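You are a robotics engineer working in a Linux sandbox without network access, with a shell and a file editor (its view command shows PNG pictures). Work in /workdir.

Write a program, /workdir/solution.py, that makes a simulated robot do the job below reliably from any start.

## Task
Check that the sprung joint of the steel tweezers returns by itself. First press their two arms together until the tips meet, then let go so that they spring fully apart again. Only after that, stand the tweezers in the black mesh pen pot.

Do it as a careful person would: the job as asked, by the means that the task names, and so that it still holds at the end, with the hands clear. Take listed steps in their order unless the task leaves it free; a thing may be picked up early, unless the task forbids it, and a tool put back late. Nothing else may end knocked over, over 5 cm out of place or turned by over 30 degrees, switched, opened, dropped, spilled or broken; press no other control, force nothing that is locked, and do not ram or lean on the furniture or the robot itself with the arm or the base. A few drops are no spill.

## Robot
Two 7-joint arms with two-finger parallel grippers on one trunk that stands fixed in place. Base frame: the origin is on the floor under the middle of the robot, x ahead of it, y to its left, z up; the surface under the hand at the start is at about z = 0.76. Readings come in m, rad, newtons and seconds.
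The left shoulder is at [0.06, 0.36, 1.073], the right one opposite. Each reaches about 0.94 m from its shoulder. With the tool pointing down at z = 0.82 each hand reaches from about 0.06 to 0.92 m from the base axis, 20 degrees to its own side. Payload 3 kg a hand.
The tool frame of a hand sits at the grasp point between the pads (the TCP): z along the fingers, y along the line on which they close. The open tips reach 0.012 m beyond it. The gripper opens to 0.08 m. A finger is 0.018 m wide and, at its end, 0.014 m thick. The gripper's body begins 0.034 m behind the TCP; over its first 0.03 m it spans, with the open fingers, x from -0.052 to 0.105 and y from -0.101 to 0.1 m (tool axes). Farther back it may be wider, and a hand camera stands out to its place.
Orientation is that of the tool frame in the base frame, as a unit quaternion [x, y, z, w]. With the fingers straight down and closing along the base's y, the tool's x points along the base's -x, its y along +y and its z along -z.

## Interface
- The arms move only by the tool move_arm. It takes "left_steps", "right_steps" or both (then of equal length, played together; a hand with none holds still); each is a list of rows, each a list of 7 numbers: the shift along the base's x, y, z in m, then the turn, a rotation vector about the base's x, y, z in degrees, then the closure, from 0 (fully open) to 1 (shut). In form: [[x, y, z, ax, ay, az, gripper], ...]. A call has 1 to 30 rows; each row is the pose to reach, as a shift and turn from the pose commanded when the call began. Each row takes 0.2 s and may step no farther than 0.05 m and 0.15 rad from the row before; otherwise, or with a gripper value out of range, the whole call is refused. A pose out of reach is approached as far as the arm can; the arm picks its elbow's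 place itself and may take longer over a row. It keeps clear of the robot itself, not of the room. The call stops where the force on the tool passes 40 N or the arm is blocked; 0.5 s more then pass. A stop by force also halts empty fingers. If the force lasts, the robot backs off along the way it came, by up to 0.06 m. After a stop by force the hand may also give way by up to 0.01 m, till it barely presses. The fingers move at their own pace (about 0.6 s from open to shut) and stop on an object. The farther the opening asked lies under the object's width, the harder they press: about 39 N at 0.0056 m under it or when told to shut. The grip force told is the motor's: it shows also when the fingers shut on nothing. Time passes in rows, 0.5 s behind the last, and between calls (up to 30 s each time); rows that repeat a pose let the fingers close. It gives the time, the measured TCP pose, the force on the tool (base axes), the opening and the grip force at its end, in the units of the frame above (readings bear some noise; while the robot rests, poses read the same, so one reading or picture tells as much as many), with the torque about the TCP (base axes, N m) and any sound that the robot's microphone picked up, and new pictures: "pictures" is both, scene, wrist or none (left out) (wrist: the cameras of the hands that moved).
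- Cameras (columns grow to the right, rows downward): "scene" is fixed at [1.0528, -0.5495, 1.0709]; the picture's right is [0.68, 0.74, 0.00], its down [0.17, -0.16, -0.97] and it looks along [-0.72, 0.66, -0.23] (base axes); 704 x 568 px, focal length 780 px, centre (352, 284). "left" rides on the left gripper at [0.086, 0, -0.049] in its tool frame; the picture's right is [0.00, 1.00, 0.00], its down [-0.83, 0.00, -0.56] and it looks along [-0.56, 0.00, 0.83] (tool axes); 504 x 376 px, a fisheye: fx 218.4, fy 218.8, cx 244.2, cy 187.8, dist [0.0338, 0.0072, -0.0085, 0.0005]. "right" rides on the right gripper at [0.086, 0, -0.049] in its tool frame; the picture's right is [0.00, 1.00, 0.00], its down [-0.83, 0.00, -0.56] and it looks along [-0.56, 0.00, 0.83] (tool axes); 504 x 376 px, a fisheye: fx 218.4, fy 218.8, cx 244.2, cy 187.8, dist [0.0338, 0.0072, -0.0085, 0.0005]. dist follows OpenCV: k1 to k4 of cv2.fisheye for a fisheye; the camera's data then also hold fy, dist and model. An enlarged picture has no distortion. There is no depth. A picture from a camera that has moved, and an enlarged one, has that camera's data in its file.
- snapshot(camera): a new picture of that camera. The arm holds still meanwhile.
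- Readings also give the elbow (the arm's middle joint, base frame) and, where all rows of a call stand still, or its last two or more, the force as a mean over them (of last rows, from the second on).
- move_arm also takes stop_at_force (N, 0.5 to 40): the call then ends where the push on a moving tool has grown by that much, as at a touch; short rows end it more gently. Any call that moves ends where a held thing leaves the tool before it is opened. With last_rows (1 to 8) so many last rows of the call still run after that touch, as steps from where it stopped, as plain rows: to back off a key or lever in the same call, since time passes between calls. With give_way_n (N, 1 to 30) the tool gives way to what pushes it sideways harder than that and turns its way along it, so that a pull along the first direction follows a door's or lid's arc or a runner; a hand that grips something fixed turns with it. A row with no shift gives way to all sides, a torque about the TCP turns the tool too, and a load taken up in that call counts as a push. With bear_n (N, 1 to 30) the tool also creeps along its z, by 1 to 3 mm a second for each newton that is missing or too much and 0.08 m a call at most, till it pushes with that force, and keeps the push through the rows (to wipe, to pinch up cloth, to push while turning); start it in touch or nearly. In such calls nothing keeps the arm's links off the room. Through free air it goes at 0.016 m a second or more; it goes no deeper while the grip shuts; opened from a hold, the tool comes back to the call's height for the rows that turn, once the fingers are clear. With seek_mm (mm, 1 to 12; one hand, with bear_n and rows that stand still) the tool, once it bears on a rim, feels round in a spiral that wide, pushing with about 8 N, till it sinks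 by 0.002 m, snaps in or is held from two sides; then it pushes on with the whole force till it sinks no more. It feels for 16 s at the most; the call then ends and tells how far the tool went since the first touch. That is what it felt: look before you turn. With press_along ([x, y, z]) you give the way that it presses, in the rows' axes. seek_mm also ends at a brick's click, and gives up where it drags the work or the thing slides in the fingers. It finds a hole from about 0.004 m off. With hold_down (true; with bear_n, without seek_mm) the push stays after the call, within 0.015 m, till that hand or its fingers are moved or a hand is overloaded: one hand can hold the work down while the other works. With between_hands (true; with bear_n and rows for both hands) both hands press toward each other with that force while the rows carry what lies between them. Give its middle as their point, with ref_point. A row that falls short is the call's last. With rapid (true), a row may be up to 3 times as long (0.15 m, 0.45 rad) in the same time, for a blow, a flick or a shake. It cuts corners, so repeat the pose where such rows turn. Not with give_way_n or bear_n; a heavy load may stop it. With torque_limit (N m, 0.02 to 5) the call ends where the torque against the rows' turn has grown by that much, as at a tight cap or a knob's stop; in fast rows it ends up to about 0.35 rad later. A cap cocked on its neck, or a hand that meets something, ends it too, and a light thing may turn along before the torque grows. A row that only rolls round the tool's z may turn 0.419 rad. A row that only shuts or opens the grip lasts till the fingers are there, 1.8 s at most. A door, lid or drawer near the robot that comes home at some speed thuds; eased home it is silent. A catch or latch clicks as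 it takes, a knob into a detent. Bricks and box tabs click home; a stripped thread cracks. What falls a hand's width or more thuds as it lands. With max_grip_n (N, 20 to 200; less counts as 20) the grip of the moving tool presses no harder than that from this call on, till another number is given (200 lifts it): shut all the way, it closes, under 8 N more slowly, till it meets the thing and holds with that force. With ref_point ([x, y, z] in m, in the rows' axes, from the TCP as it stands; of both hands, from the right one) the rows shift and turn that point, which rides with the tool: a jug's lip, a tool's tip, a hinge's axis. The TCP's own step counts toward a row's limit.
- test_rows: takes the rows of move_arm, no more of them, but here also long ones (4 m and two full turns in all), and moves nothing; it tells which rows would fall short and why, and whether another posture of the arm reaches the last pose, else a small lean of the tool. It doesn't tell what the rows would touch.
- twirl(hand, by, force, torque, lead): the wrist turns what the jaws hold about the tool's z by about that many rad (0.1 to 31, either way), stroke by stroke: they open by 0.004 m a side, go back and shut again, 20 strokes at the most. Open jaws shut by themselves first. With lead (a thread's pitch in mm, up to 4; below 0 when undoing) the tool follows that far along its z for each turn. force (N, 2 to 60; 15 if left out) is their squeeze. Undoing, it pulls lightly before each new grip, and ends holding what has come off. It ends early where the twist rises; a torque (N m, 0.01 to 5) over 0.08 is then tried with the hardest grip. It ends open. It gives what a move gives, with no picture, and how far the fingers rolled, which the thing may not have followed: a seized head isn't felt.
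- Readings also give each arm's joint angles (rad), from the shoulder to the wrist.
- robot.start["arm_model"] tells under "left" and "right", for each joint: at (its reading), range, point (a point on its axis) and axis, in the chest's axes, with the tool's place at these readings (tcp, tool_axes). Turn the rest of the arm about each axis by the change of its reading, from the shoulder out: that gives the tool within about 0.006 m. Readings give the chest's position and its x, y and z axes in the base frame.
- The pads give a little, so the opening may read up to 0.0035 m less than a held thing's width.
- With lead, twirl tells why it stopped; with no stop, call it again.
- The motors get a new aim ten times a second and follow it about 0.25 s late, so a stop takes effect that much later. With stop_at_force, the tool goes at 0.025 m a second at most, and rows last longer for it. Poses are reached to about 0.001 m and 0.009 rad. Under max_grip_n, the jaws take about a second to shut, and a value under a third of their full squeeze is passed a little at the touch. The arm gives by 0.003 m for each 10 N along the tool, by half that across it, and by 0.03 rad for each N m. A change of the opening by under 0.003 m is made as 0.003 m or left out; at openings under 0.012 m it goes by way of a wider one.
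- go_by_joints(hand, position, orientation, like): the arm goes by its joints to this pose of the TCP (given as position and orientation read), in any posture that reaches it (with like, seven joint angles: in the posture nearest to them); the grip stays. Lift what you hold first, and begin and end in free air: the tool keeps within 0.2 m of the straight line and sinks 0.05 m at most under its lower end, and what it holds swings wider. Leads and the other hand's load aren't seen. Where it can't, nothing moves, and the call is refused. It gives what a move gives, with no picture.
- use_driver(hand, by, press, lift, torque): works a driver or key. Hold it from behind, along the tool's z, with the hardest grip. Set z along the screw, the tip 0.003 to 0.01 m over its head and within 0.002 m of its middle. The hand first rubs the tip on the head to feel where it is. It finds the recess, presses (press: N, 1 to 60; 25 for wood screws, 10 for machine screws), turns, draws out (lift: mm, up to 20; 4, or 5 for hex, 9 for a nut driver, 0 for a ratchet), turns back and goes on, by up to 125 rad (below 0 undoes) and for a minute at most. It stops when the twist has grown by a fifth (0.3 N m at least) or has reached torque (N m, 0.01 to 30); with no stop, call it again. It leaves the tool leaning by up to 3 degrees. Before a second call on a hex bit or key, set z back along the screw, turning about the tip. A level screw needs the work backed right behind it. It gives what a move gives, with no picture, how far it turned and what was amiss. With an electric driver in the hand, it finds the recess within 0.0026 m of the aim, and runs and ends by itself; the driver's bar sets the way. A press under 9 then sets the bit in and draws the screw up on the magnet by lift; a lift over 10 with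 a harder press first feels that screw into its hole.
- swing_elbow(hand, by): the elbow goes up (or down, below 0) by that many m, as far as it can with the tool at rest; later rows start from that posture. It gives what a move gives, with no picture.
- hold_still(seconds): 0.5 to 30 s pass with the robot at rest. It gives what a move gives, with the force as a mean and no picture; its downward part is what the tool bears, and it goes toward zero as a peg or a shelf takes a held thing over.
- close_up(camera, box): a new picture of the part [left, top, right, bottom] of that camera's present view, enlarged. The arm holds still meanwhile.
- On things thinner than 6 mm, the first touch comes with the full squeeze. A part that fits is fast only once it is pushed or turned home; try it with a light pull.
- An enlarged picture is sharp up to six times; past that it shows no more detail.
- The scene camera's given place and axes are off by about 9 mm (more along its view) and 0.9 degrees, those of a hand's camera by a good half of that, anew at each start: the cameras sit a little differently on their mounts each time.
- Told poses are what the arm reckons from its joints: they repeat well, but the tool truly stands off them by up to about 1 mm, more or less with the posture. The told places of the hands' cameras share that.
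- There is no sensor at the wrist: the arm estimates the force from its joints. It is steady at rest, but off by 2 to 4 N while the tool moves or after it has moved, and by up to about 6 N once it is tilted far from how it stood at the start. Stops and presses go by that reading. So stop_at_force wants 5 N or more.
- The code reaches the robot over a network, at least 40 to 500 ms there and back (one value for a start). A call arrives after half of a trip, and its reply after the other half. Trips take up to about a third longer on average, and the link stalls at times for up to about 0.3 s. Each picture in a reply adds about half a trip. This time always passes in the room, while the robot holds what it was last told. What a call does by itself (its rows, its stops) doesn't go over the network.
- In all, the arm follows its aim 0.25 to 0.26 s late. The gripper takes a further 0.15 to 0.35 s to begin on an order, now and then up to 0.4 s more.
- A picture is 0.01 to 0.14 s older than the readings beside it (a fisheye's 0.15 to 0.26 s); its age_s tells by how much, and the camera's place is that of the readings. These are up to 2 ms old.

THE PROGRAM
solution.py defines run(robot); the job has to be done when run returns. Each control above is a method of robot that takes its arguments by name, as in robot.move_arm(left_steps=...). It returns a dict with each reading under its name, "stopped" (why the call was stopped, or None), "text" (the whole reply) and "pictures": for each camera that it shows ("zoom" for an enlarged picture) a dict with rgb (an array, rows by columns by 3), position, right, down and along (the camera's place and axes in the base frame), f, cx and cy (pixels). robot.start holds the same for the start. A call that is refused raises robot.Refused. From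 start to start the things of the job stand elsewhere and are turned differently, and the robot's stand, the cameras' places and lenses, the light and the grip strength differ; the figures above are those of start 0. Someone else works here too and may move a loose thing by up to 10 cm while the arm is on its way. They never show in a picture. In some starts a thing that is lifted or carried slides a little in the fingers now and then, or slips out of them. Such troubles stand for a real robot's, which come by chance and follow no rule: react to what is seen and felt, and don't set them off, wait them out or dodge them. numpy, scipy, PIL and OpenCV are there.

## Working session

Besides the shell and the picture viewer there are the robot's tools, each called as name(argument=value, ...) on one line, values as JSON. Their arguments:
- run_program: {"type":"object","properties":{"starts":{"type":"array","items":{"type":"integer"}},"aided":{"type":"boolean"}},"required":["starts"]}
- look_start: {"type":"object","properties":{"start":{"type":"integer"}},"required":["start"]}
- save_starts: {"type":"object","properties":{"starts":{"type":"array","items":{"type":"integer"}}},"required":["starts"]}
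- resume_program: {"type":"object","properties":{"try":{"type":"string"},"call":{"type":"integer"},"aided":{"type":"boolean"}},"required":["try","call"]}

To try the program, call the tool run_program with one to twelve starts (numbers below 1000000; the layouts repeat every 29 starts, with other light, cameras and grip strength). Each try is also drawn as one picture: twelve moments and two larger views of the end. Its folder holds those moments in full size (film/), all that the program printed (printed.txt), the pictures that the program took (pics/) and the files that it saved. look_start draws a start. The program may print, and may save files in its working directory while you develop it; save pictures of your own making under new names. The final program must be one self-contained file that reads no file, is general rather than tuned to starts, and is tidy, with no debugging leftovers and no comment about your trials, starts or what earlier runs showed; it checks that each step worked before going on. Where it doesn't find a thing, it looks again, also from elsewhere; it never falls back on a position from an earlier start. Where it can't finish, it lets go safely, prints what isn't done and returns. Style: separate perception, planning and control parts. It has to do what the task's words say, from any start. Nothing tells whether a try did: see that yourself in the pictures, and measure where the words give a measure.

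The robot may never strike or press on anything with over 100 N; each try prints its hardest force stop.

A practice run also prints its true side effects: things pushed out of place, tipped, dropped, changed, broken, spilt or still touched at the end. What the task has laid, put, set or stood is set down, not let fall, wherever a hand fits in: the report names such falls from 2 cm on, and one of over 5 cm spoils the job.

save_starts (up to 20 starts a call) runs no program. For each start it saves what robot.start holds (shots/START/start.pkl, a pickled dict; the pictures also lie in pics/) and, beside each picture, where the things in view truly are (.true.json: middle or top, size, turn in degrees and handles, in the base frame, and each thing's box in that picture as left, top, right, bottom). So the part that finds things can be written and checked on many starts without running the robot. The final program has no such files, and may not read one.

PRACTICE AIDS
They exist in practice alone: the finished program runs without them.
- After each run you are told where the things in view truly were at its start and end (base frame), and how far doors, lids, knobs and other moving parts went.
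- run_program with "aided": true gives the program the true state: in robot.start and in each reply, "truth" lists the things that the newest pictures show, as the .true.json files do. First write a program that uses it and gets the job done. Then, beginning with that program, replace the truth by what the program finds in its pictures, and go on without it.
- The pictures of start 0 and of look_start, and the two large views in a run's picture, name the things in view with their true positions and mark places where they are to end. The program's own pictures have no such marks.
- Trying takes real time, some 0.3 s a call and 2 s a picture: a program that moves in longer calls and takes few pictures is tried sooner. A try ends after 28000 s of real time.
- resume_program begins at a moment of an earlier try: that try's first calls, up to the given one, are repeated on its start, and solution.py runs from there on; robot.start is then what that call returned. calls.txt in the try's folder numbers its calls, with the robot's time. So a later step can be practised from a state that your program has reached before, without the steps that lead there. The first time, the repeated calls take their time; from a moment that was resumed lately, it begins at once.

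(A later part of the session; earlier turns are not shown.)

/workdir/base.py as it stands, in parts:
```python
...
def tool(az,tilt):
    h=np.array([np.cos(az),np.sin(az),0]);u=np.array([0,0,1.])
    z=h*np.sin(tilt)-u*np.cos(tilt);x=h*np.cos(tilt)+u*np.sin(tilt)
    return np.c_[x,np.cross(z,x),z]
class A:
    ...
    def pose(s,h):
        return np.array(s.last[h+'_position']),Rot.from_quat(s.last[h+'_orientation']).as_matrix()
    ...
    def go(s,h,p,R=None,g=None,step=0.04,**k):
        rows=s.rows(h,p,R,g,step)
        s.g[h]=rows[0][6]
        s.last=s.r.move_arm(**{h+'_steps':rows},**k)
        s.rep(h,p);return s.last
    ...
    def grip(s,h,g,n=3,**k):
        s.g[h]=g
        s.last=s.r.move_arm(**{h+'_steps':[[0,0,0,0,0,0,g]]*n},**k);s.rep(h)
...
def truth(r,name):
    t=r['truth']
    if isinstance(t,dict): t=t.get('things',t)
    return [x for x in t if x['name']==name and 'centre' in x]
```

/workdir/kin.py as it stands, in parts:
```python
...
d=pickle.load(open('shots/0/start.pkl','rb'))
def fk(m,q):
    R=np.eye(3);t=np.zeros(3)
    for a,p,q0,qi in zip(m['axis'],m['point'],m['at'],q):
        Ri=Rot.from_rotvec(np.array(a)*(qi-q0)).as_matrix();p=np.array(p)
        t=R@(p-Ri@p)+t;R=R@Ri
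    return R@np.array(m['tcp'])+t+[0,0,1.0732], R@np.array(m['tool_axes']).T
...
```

View /workdir/v/a.png

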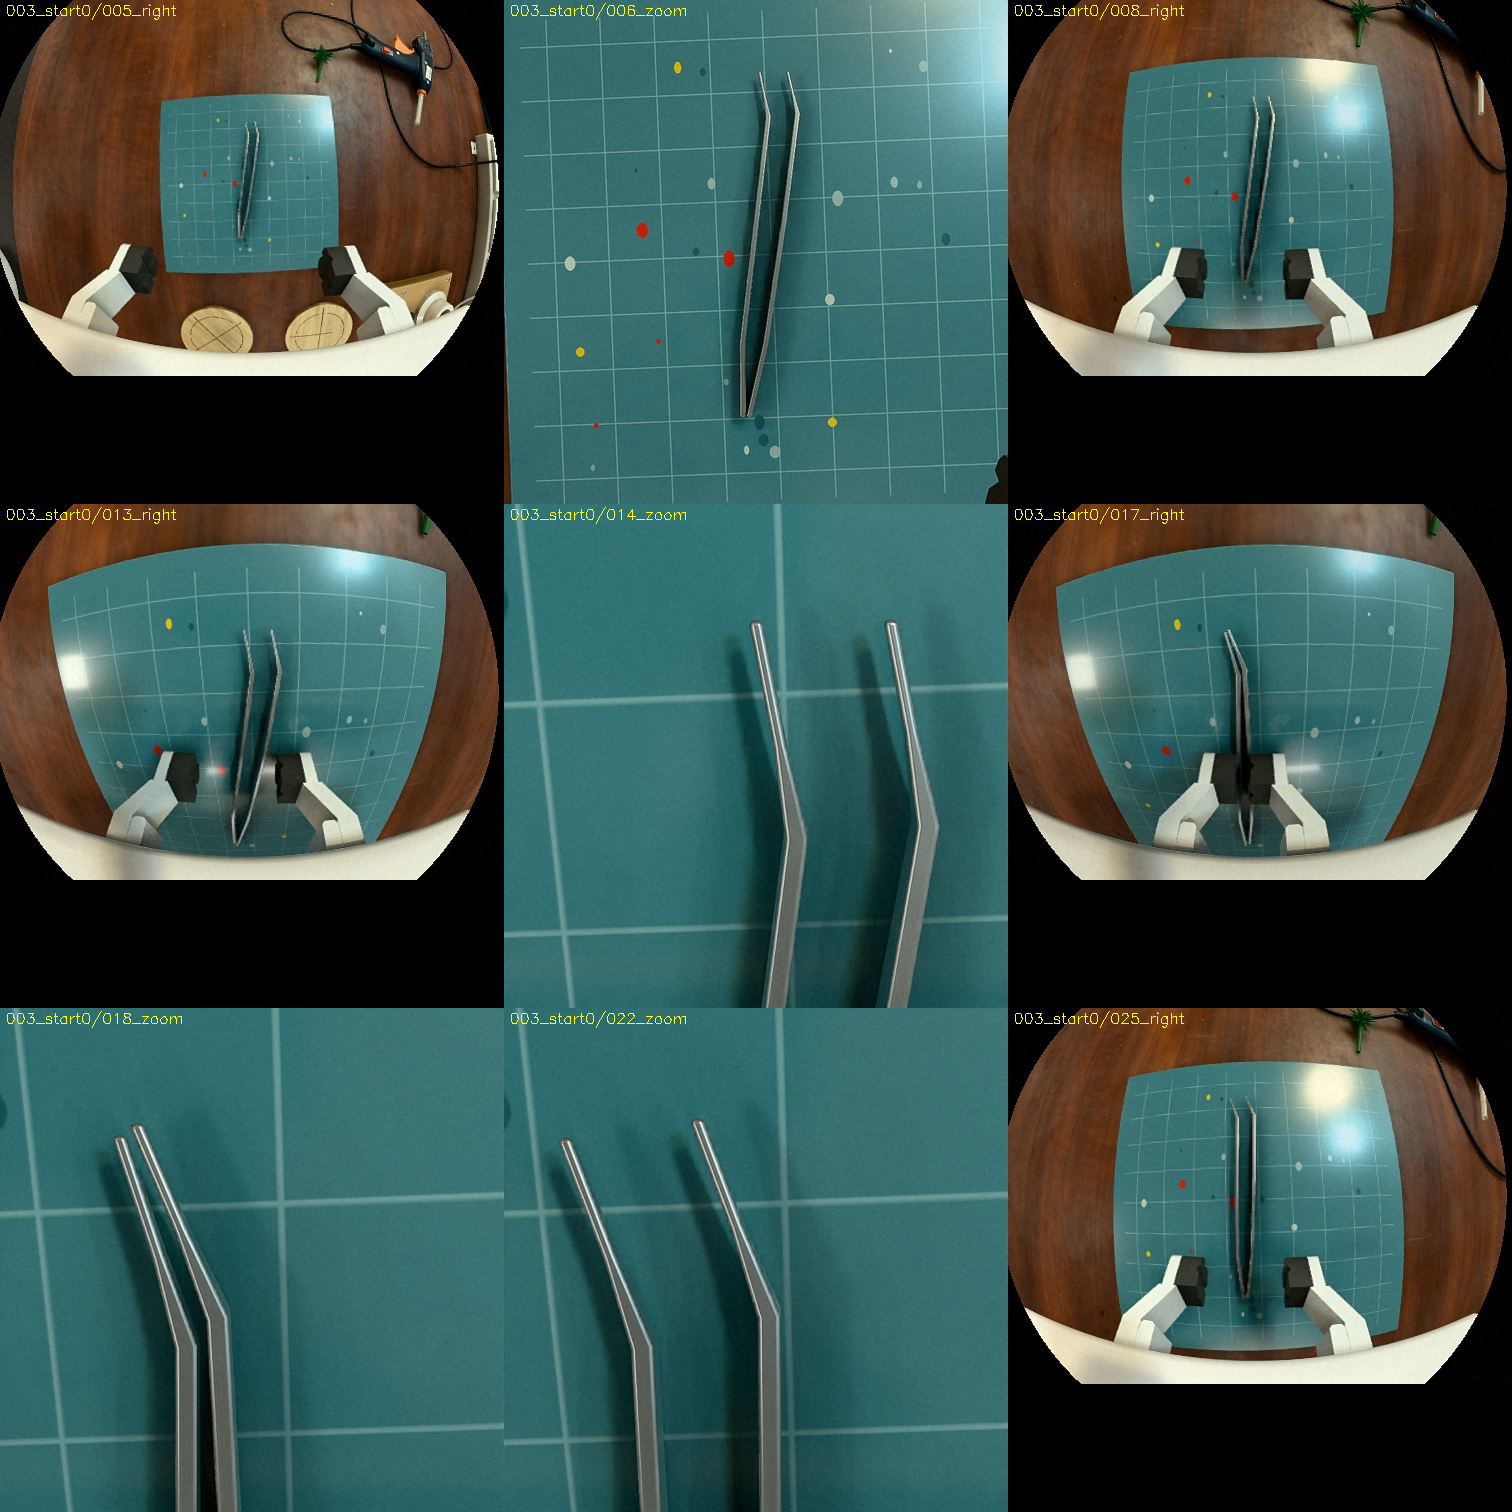

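View /workdir/v/b.png

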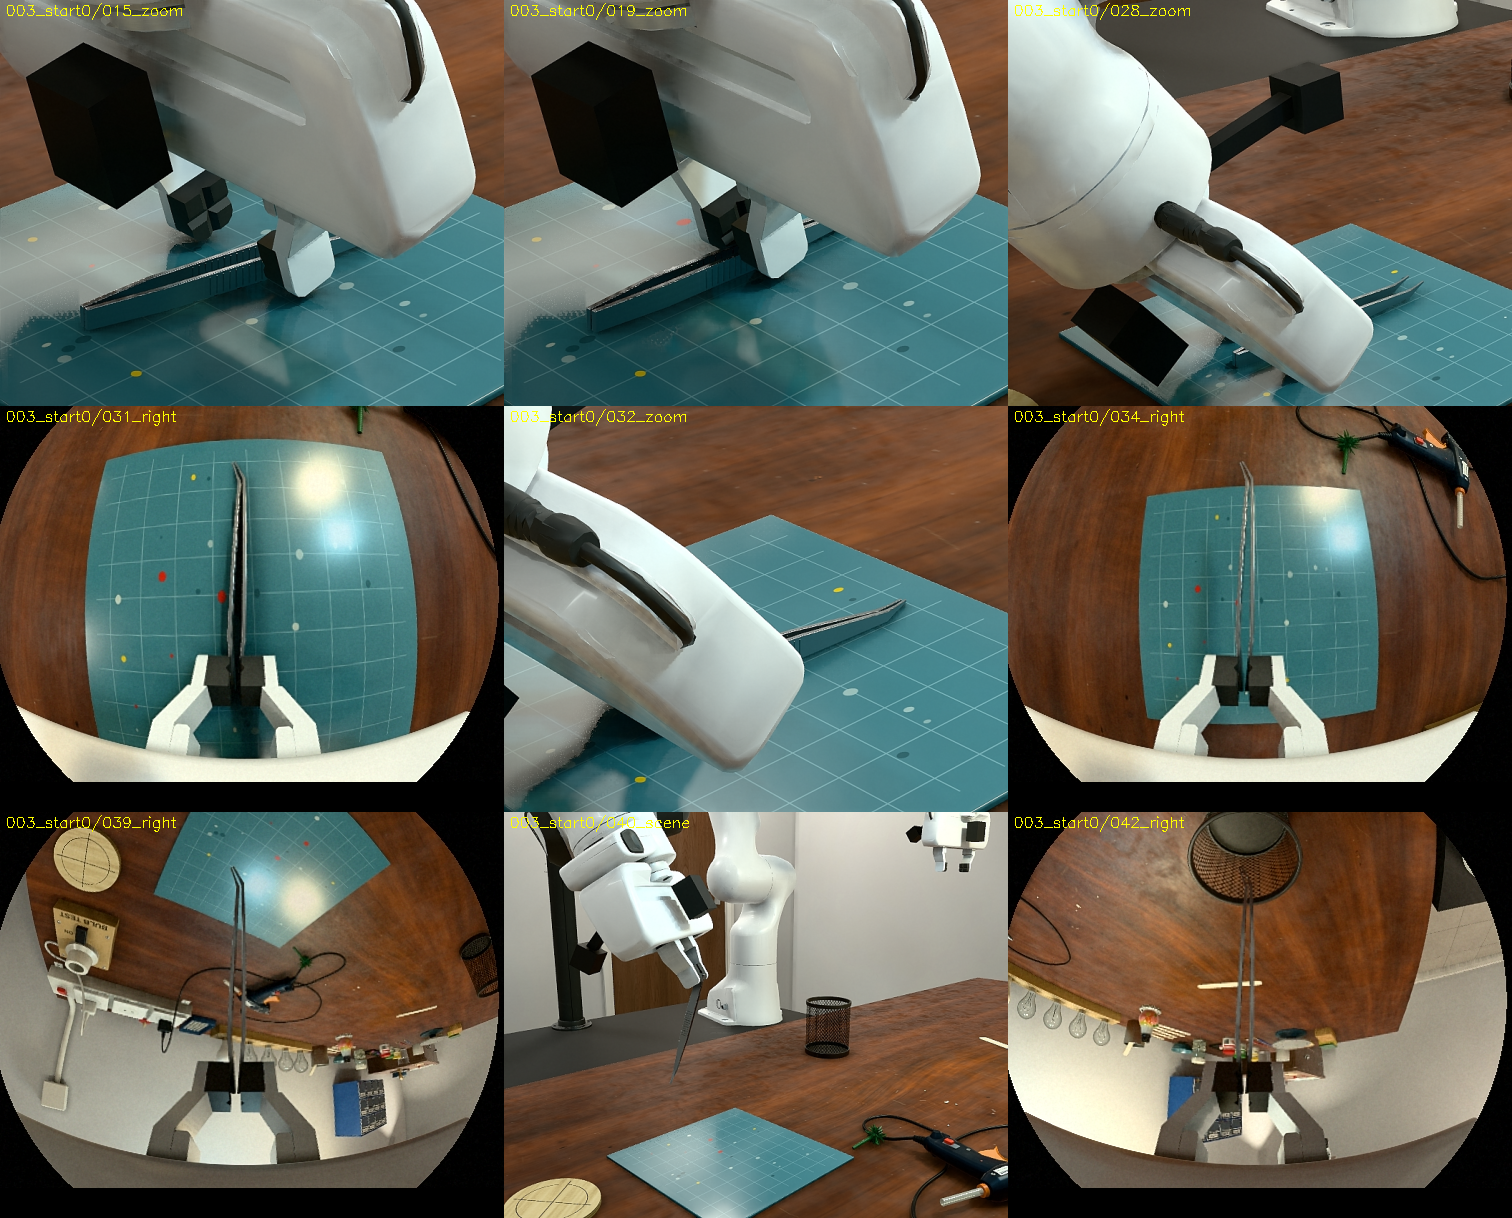

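```bash
cd /workdir; cat base.py > solution.py; cat >> solution.py <<'E'
def state(a):
    r=a.r.snapshot(camera='right')
    t=truth(r,'tweezers')[0];m=truth(r,'tweezers arm')[0]
    return np.array(m['pivot']),t['yaw'],t['tilt'],m['now'],m['axis']
def run(robot):
    a=A(robot);a.rep=lambda *x:None
    a.go('left',[0.45,0.55,1.1])
    tw=truth(robot.start,'tweezers')[0]
    a.go('right',np.array(tw['centre'])+[0,-0.04,0.06],tool(np.pi/2,np.radians(35)),g=0.6)
    for s,phi,f,cl in [(30,35,20,1),(30,35,200,1),(24,35,20,1),(24,35,200,1),(18,35,20,1),(18,35,200,1),(36,35,200,1),(24,35,200,0.3),(24,25,200,1),(14,35,20,1)]:
        pv,yaw,_,_,_=state(a)
        az=np.radians(yaw+90-6.9);h=np.array([np.cos(az),np.sin(az),0]);R=tool(az,np.radians(phi))
        p=pv+h*(s-2)/1000;p[2]=0.79
        a.go('right',p,R)
        a.go('right',p-[0,0,0.02],R,stop_at_force=6,step=0.004)
        q,_=a.pose('right');zt=q[2]
        a.go('right',q+[0,0,cl/1000],R)
        s0=state(a)
        a.grip('right',1,max_grip_n=f)
        w=a.last['right_gripper_width'],a.last['right_grip_force']
        s1=state(a)
        a.go('right',q+[0,0,0.04],R)
        a.r.hold_still(seconds=5)
        s2=state(a)
        print((s,phi,f,cl),'touch',zt,w,'\n  ',s0,'\n  ',s1,'\n  ',s2)
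        a.go('right',q+[0,0,cl/1000],R)
        a.grip('right',0.6)
        a.go('right',q+[0,0,0.04],R)
E
```

```text
(no output)
```

run_program(starts=[0], aided=true)

```text
start 0: the program ran to its end; ended at 171 s after 132 calls; force stops 0; side effects: none; picture: runs/004_start0/film.png
truly, at the start (base frame, m): tweezers arm middle [0.591, -0.166, 0.767], turned to -0.0 degrees (shut 0.0, open 4.0); tweezers middle [0.584, -0.156, 0.767], turned 0.0 degrees; pen pot top [0.399, 0.235, 0.764], turned 29.0 degrees; plywood disc middle [0.55, -0.35, 0.763], turned -50.0 degrees; plywood disc middle [0.68, -0.35, 0.763], turned -90.0 degrees; hard rubber glue board middle [0.59, -0.16, 0.761], turned -88.0 degrees; bulb tester switch middle [0.794, -0.34, 0.785], turned to -11.0 degrees (shut -11.0, open 11.0); glue gun switch middle [0.765, 0.008, 0.788], slid to -0.0 (shut 0.0, open 0.006); plastic grass tuft middle [0.677, -0.017, 0.769], turned -102.0 degrees; glue gun trigger middle [0.806, 0.029, 0.776], turned to -0.0 degrees (shut 0.0, open 20.0); pen pot middle [0.399, 0.235, 0.809], turned 29.0 degrees; glue gun cord middle [0.829, 0.028, 0.774]; glue gun middle [0.796, 0.02, 0.776], turned -90.0 degrees; glue stick in the gun middle [0.824, -0.045, 0.774], slid to -0.0 (shut 0.0, open 0.045); wide craft stick middle [0.614, 0.513, 0.761], turned -23.0 degrees; bulb tester cord middle [0.948, -0.362, 0.808]
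truly, at the end (base frame, m): tweezers arm middle [0.599, -0.112, 0.767], turned to -0.0 degrees (shut 0.0, open 4.0); tweezers middle [0.591, -0.103, 0.767], turned 5.0 degrees; pen pot top [0.399, 0.235, 0.764], turned 29.0 degrees; hard rubber glue board middle [0.59, -0.16, 0.761], turned -88.0 degrees; plywood disc middle [0.55, -0.35, 0.763], turned -50.0 degrees; plastic grass tuft middle [0.677, -0.017, 0.769], turned -102.0 degrees; plywood disc middle [0.68, -0.35, 0.763], turned -90.0 degrees; glue gun switch middle [0.765, 0.008, 0.788], slid to -0.0 (shut 0.0, open 0.006); bulb tester switch middle [0.794, -0.34, 0.785], turned to -11.0 degrees (shut -11.0, open 11.0); glue stick in the gun middle [0.824, -0.045, 0.774], slid to -0.0 (shut 0.0, open 0.045); glue gun middle [0.796, 0.02, 0.776], turned -90.0 degrees; glue gun trigger middle [0.806, 0.029, 0.776], turned to -0.0 degrees (shut 0.0, open 20.0); glue gun cord middle [0.829, 0.028, 0.774]; wood chip middle [0.672, 0.176, 0.761], turned -90.0 degrees; wide craft stick middle [0.614, 0.513, 0.761], turned -23.0 degrees; bulb tester cord middle [0.948, -0.362, 0.808]
truly, parts that move: tweezers arm turns from 0 (shut) to 4 (open) degrees: -0 at the start, -0 to 4.1 on the way, -0 at the end; bulb tester switch turns from -11 (shut) to 11 (open) degrees: -11 at the start, -11 to -11 on the way, -11 at the end; glue gun switch slides from 0 (shut) to 6 (open) mm: -0 at the start, -0 to -0 on the way, -0 at the end; glue gun trigger turns from 0 (shut) to 20 (open) degrees: -0 at the start, -0 to -0 on the way, -0 at the end; glue stick in the gun slides from 0 (shut) to 45 (open) mm: -0 at the start, -0 to -0 on the way, -0 at the end
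 touch 0.7785 (0.0075, 28.1) 
   (array([ 0.581, -0.216,  0.767]), 0.0, 0, -0.0, [0.0, 0.0, 1.0]) 
   (array([ 0.582, -0.216,  0.767]), -1.0, 0, 4.1, [0.0, 0.0, 1.0]) 
   (array([ 0.583, -0.217,  0.805]), -1.0, 0, 4.1, [0.0, 0.0, 1.0])
(30, 35, 200, 1) touch 0.7785 (0.0075, 39.2) 
   (array([ 0.582, -0.217,  0.767]), 0.0, 0, -0.0, [0.0, 0.0, 1.0]) 
   (array([ 0.584, -0.218,  0.767]), 0.0, 1, 4.1, [0.0, 0.01, 1.0]) 
   (array([ 0.583, -0.217,  0.806]), -1.0, 1, 4.1, [0.0, 0.01, 1.0])
(24, 35, 20, 1) touch 0.7784 (0.0075, 19.6) 
   (array([ 0.584, -0.217,  0.767]), 1.0, 0, -0.0, [0.0, 0.0, 1.0]) 
   (array([ 0.586, -0.218,  0.767]), 1.0, 0, 4.1, [0.01, 0.0, 1.0]) 
   (array([ 0.586, -0.218,  0.805]), 1.0, 0, 4.1, [0.0, 0.0, 1.0])
(24, 35, 200, 1) touch 0.7786 (0.0072, 38.9) 
   (array([ 0.585, -0.217,  0.767]), 2.0, 0, -0.0, [0.0, 0.0, 1.0]) 
   (array([ 0.586, -0.218,  0.767]), 1.0, 0, 4.1, [0.0, 0.0, 1.0]) 
   (array([ 0.587, -0.218,  0.806]), 1.0, 0, 4.1, [-0.01, 0.0, 1.0])
(18, 35, 20, 1) touch 0.7786 (0.0, 24.9) 
   (array([ 0.586, -0.218,  0.767]), 3.0, 0, -0.0, [0.0, 0.0, 1.0]) 
   (array([ 0.59 , -0.192,  0.767]), 4.0, 1, -0.0, [-0.01, -0.02, 1.0]) 
   (array([ 0.589, -0.192,  0.767]), 4.0, 0, -0.0, [0.0, 0.0, 1.0])
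(18, 35, 200, 1) touch 0.7785 (0.0072, 39.1) 
   (array([ 0.589, -0.19 ,  0.767]), 4.0, 0, -0.0, [0.0, 0.0, 1.0]) 
   (array([ 0.591, -0.19 ,  0.767]), 4.0, 0, 4.1, [0.0, 0.0, 1.0]) 
   (array([ 0.591, -0.191,  0.807]), 4.0, 0, 4.1, [0.0, 0.0, 1.0])
(36, 35, 200, 1) touch 0.7783 (0.0069, 39.3) 
   (array([ 0.591, -0.19 ,  0.767]), 6.0, 0, -0.0, [0.0, 0.0, 1.0]) 
   (array([ 0.592, -0.19 ,  0.767]), 4.0, 1, 4.1, [-0.01, 0.0, 1.0]) 
   (array([ 0.594, -0.189,  0.806]), 5.0, 1, 4.1, [0.0, 0.01, 1.0])
(24, 35, 200, 0.3) touch 0.7784 (0.0072, 39.0) 
   (array([ 0.592, -0.189,  0.767]), 6.0, 0, -0.0, [0.0, 0.0, 1.0]) 
   (array([ 0.594, -0.189,  0.767]), 5.0, 0, 4.1, [0.01, 0.0, 1.0]) 
   (array([ 0.593, -0.19 ,  0.807]), 5.0, 1, 4.1, [0.01, 0.0, 1.0])
(24, 25, 200, 1) touch 0.7783 (0.0072, 39.4) 
   (array([ 0.593, -0.189,  0.767]), 7.0, 0, -0.0, [0.0, 0.0, 1.0]) 
   (array([ 0.594, -0.189,  0.768]), 6.0, 1, 4.1, [0.0, 0.01, 1.0]) 
   (array([ 0.594, -0.189,  0.807]), 6.0, 1, 4.1, [0.0, 0.02, 1.0])
(14, 35, 20, 1) touch 0.7785 (0.0, 30.3) 
   (array([ 0.594, -0.19 ,  0.767]), 8.0, 0, -0.0, [0.0, 0.0, 1.0]) 
   (array([ 0.594, -0.163,  0.767]), 5.0, 0, -0.0, [0.0, 0.0, 1.0]) 
   (array([ 0.594, -0.163,  0.767]), 5.0, 0, -0.0, [0.0, 0.0, 1.0])
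```

```bash
cd /workdir; cat > reach.py <<'E'
from kin import *
m=d['arm_model']['right'];rg=np.array(m['range'])
def ik2(p,R,q0):
    mid=rg.mean(1);half=(rg[:,1]-rg[:,0])/2
    def f(q):
        P,Q=fk(m,q)
        return np.r_[(P-p)*300,Rot.from_matrix(Q@R.T).as_rotvec()*100,((q-mid)/half)**3*0.3,0.2*q[2]]
    r=least_squares(f,np.clip(q0,rg[:,0]+.02,rg[:,1]-.02),bounds=(rg[:,0]+.01,rg[:,1]-.01),max_nfev=40)
    e=np.linalg.norm(r.fun[:6])
    return r.x,(np.minimum(r.x-rg[:,0],rg[:,1]-r.x).min() if e<0.2 else -1)
print('rel az (0 = hand toward shoulder)',list(range(-150,181,30)))
for r in (0.28,0.37,0.45,0.55,0.65,0.75,0.85,0.92):
    b=0.9;p=np.array([0.06+r*np.cos(b),-0.36+r*np.sin(b),0.865]);out=[]
    for rel in range(-150,181,30):
        q0=np.array([b,0.3,0,2.2,0,0.7,-np.radians(rel)])
        out.append(ik2(p,tool(b+np.pi+np.radians(rel),np.radians(-43)),q0)[1])
    print('place',r,' '.join('%5.2f'%o for o in out))
for r in (0.3,0.45,0.6,0.75,0.85):
    b=0.6;p=np.array([0.06+r*np.cos(b),-0.36+r*np.sin(b),0.78]);out=[]
    for rel in range(-150,181,30):
        out.append(max(ik2(p,tool(b+np.pi+np.radians(rel),np.radians(35)),np.array([b,0.3,0,2.2,0,0.7,-np.radians(k)]))[1] for k in (rel,rel+360 if rel<0 else rel-360)))
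    print('grasp',r,' '.join('%5.2f'%o for o in out))
E
time python3 reach.py
```

```text
rel az (0 = hand toward shoulder) [-150, -120, -90, -60, -30, 0, 30, 60, 90, 120, 150, 180]
place 0.28  0.08 -1.00 -1.00 -1.00 -1.00 -1.00  0.01 -1.00  0.13  0.29  0.41  0.45
place 0.37  0.03  0.24  0.06  0.09  0.02 -1.00  0.20  0.24  0.39  0.57  0.70  0.55
place 0.45  0.01  0.07  0.25  0.32  0.11 -1.00  0.44  0.47  0.63  0.83  0.80  0.59
place 0.55  0.01  0.09  0.18  0.26  0.19 -1.00  0.74  0.76  0.94  1.14  0.87  0.61
place 0.65 -1.00  0.01  0.11  0.31  0.40  0.16  0.68  1.09  1.05  0.86  0.61 -1.00
place 0.75 -1.00 -1.00  0.20  0.41  0.60  0.36  0.74  0.93  0.72 -1.00 -1.00 -1.00
place 0.85 -1.00 -1.00 -1.00  0.49  0.69  0.63  0.67  0.48 -1.00 -1.00 -1.00 -1.00
place 0.92 -1.00 -1.00 -1.00 -1.00 -1.00 -1.00 -1.00 -1.00 -1.00 -1.00 -1.00 -1.00
grasp 0.3  0.16  0.20  0.25  0.34  0.41  0.44  0.41  0.34  0.25  0.19  0.01 -1.00
grasp 0.45  0.58  0.53  0.65  0.79  0.92  0.96  0.92  0.79  0.66  0.57  0.18 -1.00
grasp 0.6  0.80  0.92  1.03  0.93  0.83  0.79  0.83  0.93  1.02  0.99  0.38  0.12
grasp 0.75  0.48  0.60  0.60 -1.00 -1.00 -1.00 -1.00 -1.00  0.60  0.76  0.75  0.49
grasp 0.85  0.09 -1.00 -1.00 -1.00 -1.00 -1.00 -1.00 -1.00 -1.00 -1.00  0.49  0.49
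real	0m7.710s
user	0m7.773s
sys	0m0.042s
```

```bash
cd /workdir; cat > base.py <<'E'
import numpy as np, pickle, time
from scipy.spatial.transform import Rotation as Rot
rad=np.radians
def tool(az,tilt):
    h=np.array([np.cos(az),np.sin(az),0]);u=np.array([0,0,1.])
    z=h*np.sin(tilt)-u*np.cos(tilt);x=h*np.cos(tilt)+u*np.sin(tilt)
    return np.c_[x,np.cross(z,x),z]
def hd(az): return np.array([np.cos(az),np.sin(az),0])
class A:
    def __init__(s,robot):
        s.r=robot;s.last=robot.start;s.g={'left':0,'right':0};s.log=[('start',dict(robot.start))];s.at={'left':(np.pi,0),'right':(np.pi,0)}
    def pose(s,h):
        return np.array(s.last[h+'_position']),Rot.from_quat(s.last[h+'_orientation']).as_matrix()
    def go(s,h,p,az=None,tilt=None,g=None,step=0.04,**k):
        p0,R0=s.pose(h);a0,t0=s.at[h];az=a0 if az is None else az;tilt=t0 if tilt is None else tilt
        p=np.array(p,float);s.g[h]=s.g[h] if g is None else g
        n=max(1,int(np.ceil(max(np.linalg.norm(p-p0)/step,np.hypot(az-a0,tilt-t0)/0.125))))
        way=[(p0+(p-p0)*i/n,tool(a0+(az-a0)*i/n,t0+(tilt-t0)*i/n)) for i in range(1,n+1)]
        while way:
            p0,R0=s.pose(h)
            rows=[[*map(float,q-p0),*map(float,Rot.from_matrix(R@R0.T).as_rotvec(degrees=True)),s.g[h]] for q,R in way[:20]];way=way[20:]
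            s.last=s.r.move_arm(**{h+'_steps':rows},**k)
            if s.last['stopped']: print('  stop',s.last['t'],s.last['stopped'][:90],s.last[h+'_position']);break
        s.at[h]=(az,tilt)
        e=np.linalg.norm(s.pose(h)[0]-p)
        if e>0.003 and not s.last['stopped']: print('  off',e,s.last['text'][-300:])
        return s.last
    def grip(s,h,g,n=3,**k):
        s.g[h]=g
        s.last=s.r.move_arm(**{h+'_steps':[[0,0,0,0,0,0,g]]*n},**k)
    def snap(s,cam,name,box=None):
        r=s.r.snapshot(camera=cam) if box is None else s.r.close_up(camera=cam,box=[int(b) for b in box])
        s.log.append((name,{**s.last,**r}))
        pickle.dump(s.log,open('log.pkl','wb'))
        return r
def project(c,P):
    d=np.asarray(P)-c['position'];x,y,z=d@c['right'],d@c['down'],d@c['along']
    if c.get('model')=='fisheye':
        r=np.hypot(x,y);th=np.arctan2(r,z);k=c['dist'];td=th*(1+k[0]*th**2+k[1]*th**4+k[2]*th**6+k[3]*th**8)
        return np.stack([c['cx']+c['f']*td*x/r,c['cy']+c['fy']*td*y/r],-1)
    return np.stack([c['cx']+c['f']*x/z,c['cy']+c.get('fy',c['f'])*y/z],-1)
def truth(r,name):
    return [x for x in r['truth'] if x['name']==name and 'centre' in x]
E
cat base.py > solution.py; cat >> solution.py <<'E'
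def run(robot):
    a=A(robot);H='right';T={}
    def upd(r,name):
        for k in ('tweezers','tweezers arm','pen pot'):
            t=truth(r,k)
            if t:T[k]=t[0]
        p,R=a.pose(H);t=T['tweezers'];m=T['tweezers arm']
        print(name,a.last['t'],'tw',t['centre'],t['yaw'],t['tilt'],m['now'],'intool',np.round((np.array(m['pivot'])-p)@R*1000),np.round((np.array(t['centre'])-p)@R*1000),'pot',T['pen pot']['centre'][:2],'w',a.last[H+'_gripper_width'],a.last[H+'_wrist_force'])
    def look(name,box=None):
        r=a.snap(H,name,box);upd(r,name);return r
    def tw():
        az=rad(T['tweezers']['yaw']+90-6.9);return np.array(T['tweezers arm']['pivot'])-0.002*hd(az),az
    upd(robot.start,'start')
    a.go('left',[0.40,0.62,1.12])
    P,az=tw();c=P+0.06*hd(az)
    a.go(H,c-0.042*hd(np.pi)+[0,0,0.2],np.pi,rad(35));look('top180');look('top180z',[114,58,374,318])
    P,az=tw();c=P+0.06*hd(az)
    a.go(H,c-0.042*hd(az)+[0,0,0.12],az,rad(35));look('top');look('topz',[144,88,344,288])
    def straddle(s,name):
        for k in range(3):
            P,az=tw();p=P+s*hd(az);p[2]=0.80
            a.go(H,p,az,g=0.6);look(name+'_over')
            if np.linalg.norm(tw()[0]-P)<0.003:break
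        a.go(H,p-[0,0,0.03],stop_at_force=6,step=0.005)
        q=a.pose(H)[0];a.go(H,q+[0,0,0.001]);return q
    q=straddle(0.06,'sq')
    box=[194,70,294,170]
    look('astride');look('before',box)
    a.grip(H,1,max_grip_n=20);look('shut',box)
    a.grip(H,0.6);look('after',box)
    a.go(H,q+[0,0,0.025])
    q=straddle(0.030,'pick')
    a.grip(H,1,max_grip_n=200);look('grip');hb=[174,40,314,360];look('gripz',hb)
    a.go(H,q+[0,0,0.04]);look('lift')
    a.go(H,np.r_[q[:2],0.98]);look('high')
    for k in range(3):
        P=np.array(T['pen pot']['centre']);v=P[:2]-[0.06,-0.36];b=np.arctan2(v[1],v[0]);r=np.hypot(*v)
        az=b+np.pi+rad(np.interp(r,[0.3,0.55,0.85],[140,90,30]))
        if k==0:
            a.go(H,np.r_[P[:2],0.99]+0.06*hd(az),az,rad(-10));look('potview')
            if np.linalg.norm(P-T['pen pot']['centre'])>0.003: continue
        lam=rad(12);tilt=-(rad(55)-lam);R=tool(az,tilt)
        tips=0.094*np.array([np.cos(rad(35)),0,np.sin(rad(35))])+0.0125*np.array([-np.sin(rad(35)),0,np.cos(rad(35))])
        end=np.r_[P[:2],0.765]-R@tips
        a.go(H,end+[0,0,0.115],az,tilt);look('hover');look('hoverz',hb)
        if np.linalg.norm(P-T['pen pot']['centre'])<0.003:break
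    print(a.last[H+'_joint angles'])
    a.go(H,end+[0,0,0.06],step=0.02);look('mouth')
    a.go(H,end,stop_at_force=6,step=0.01);look('down')
    s=project(robot.start['pictures']['scene'],P+[0,0,0.04]);sb=np.clip([s[0]-110,s[1]-110,s[0]+110,s[1]+110],0,[704,568,704,568])
    a.snap('scene','downs',sb)
    a.grip(H,0.75,n=5);look('free')
    p,R=a.pose(H)
    a.go(H,p-0.03*R[:,2]+[0,0,0.02],step=0.01)
    a.go(H,np.r_[P[:2],1.0]+0.04*hd(az),az,rad(0));look('end');look('endz',[164,20,324,180])
    a.snap('scene','ends',sb)
E
cp solution.py aided1.py
```

```text
(no output)
```

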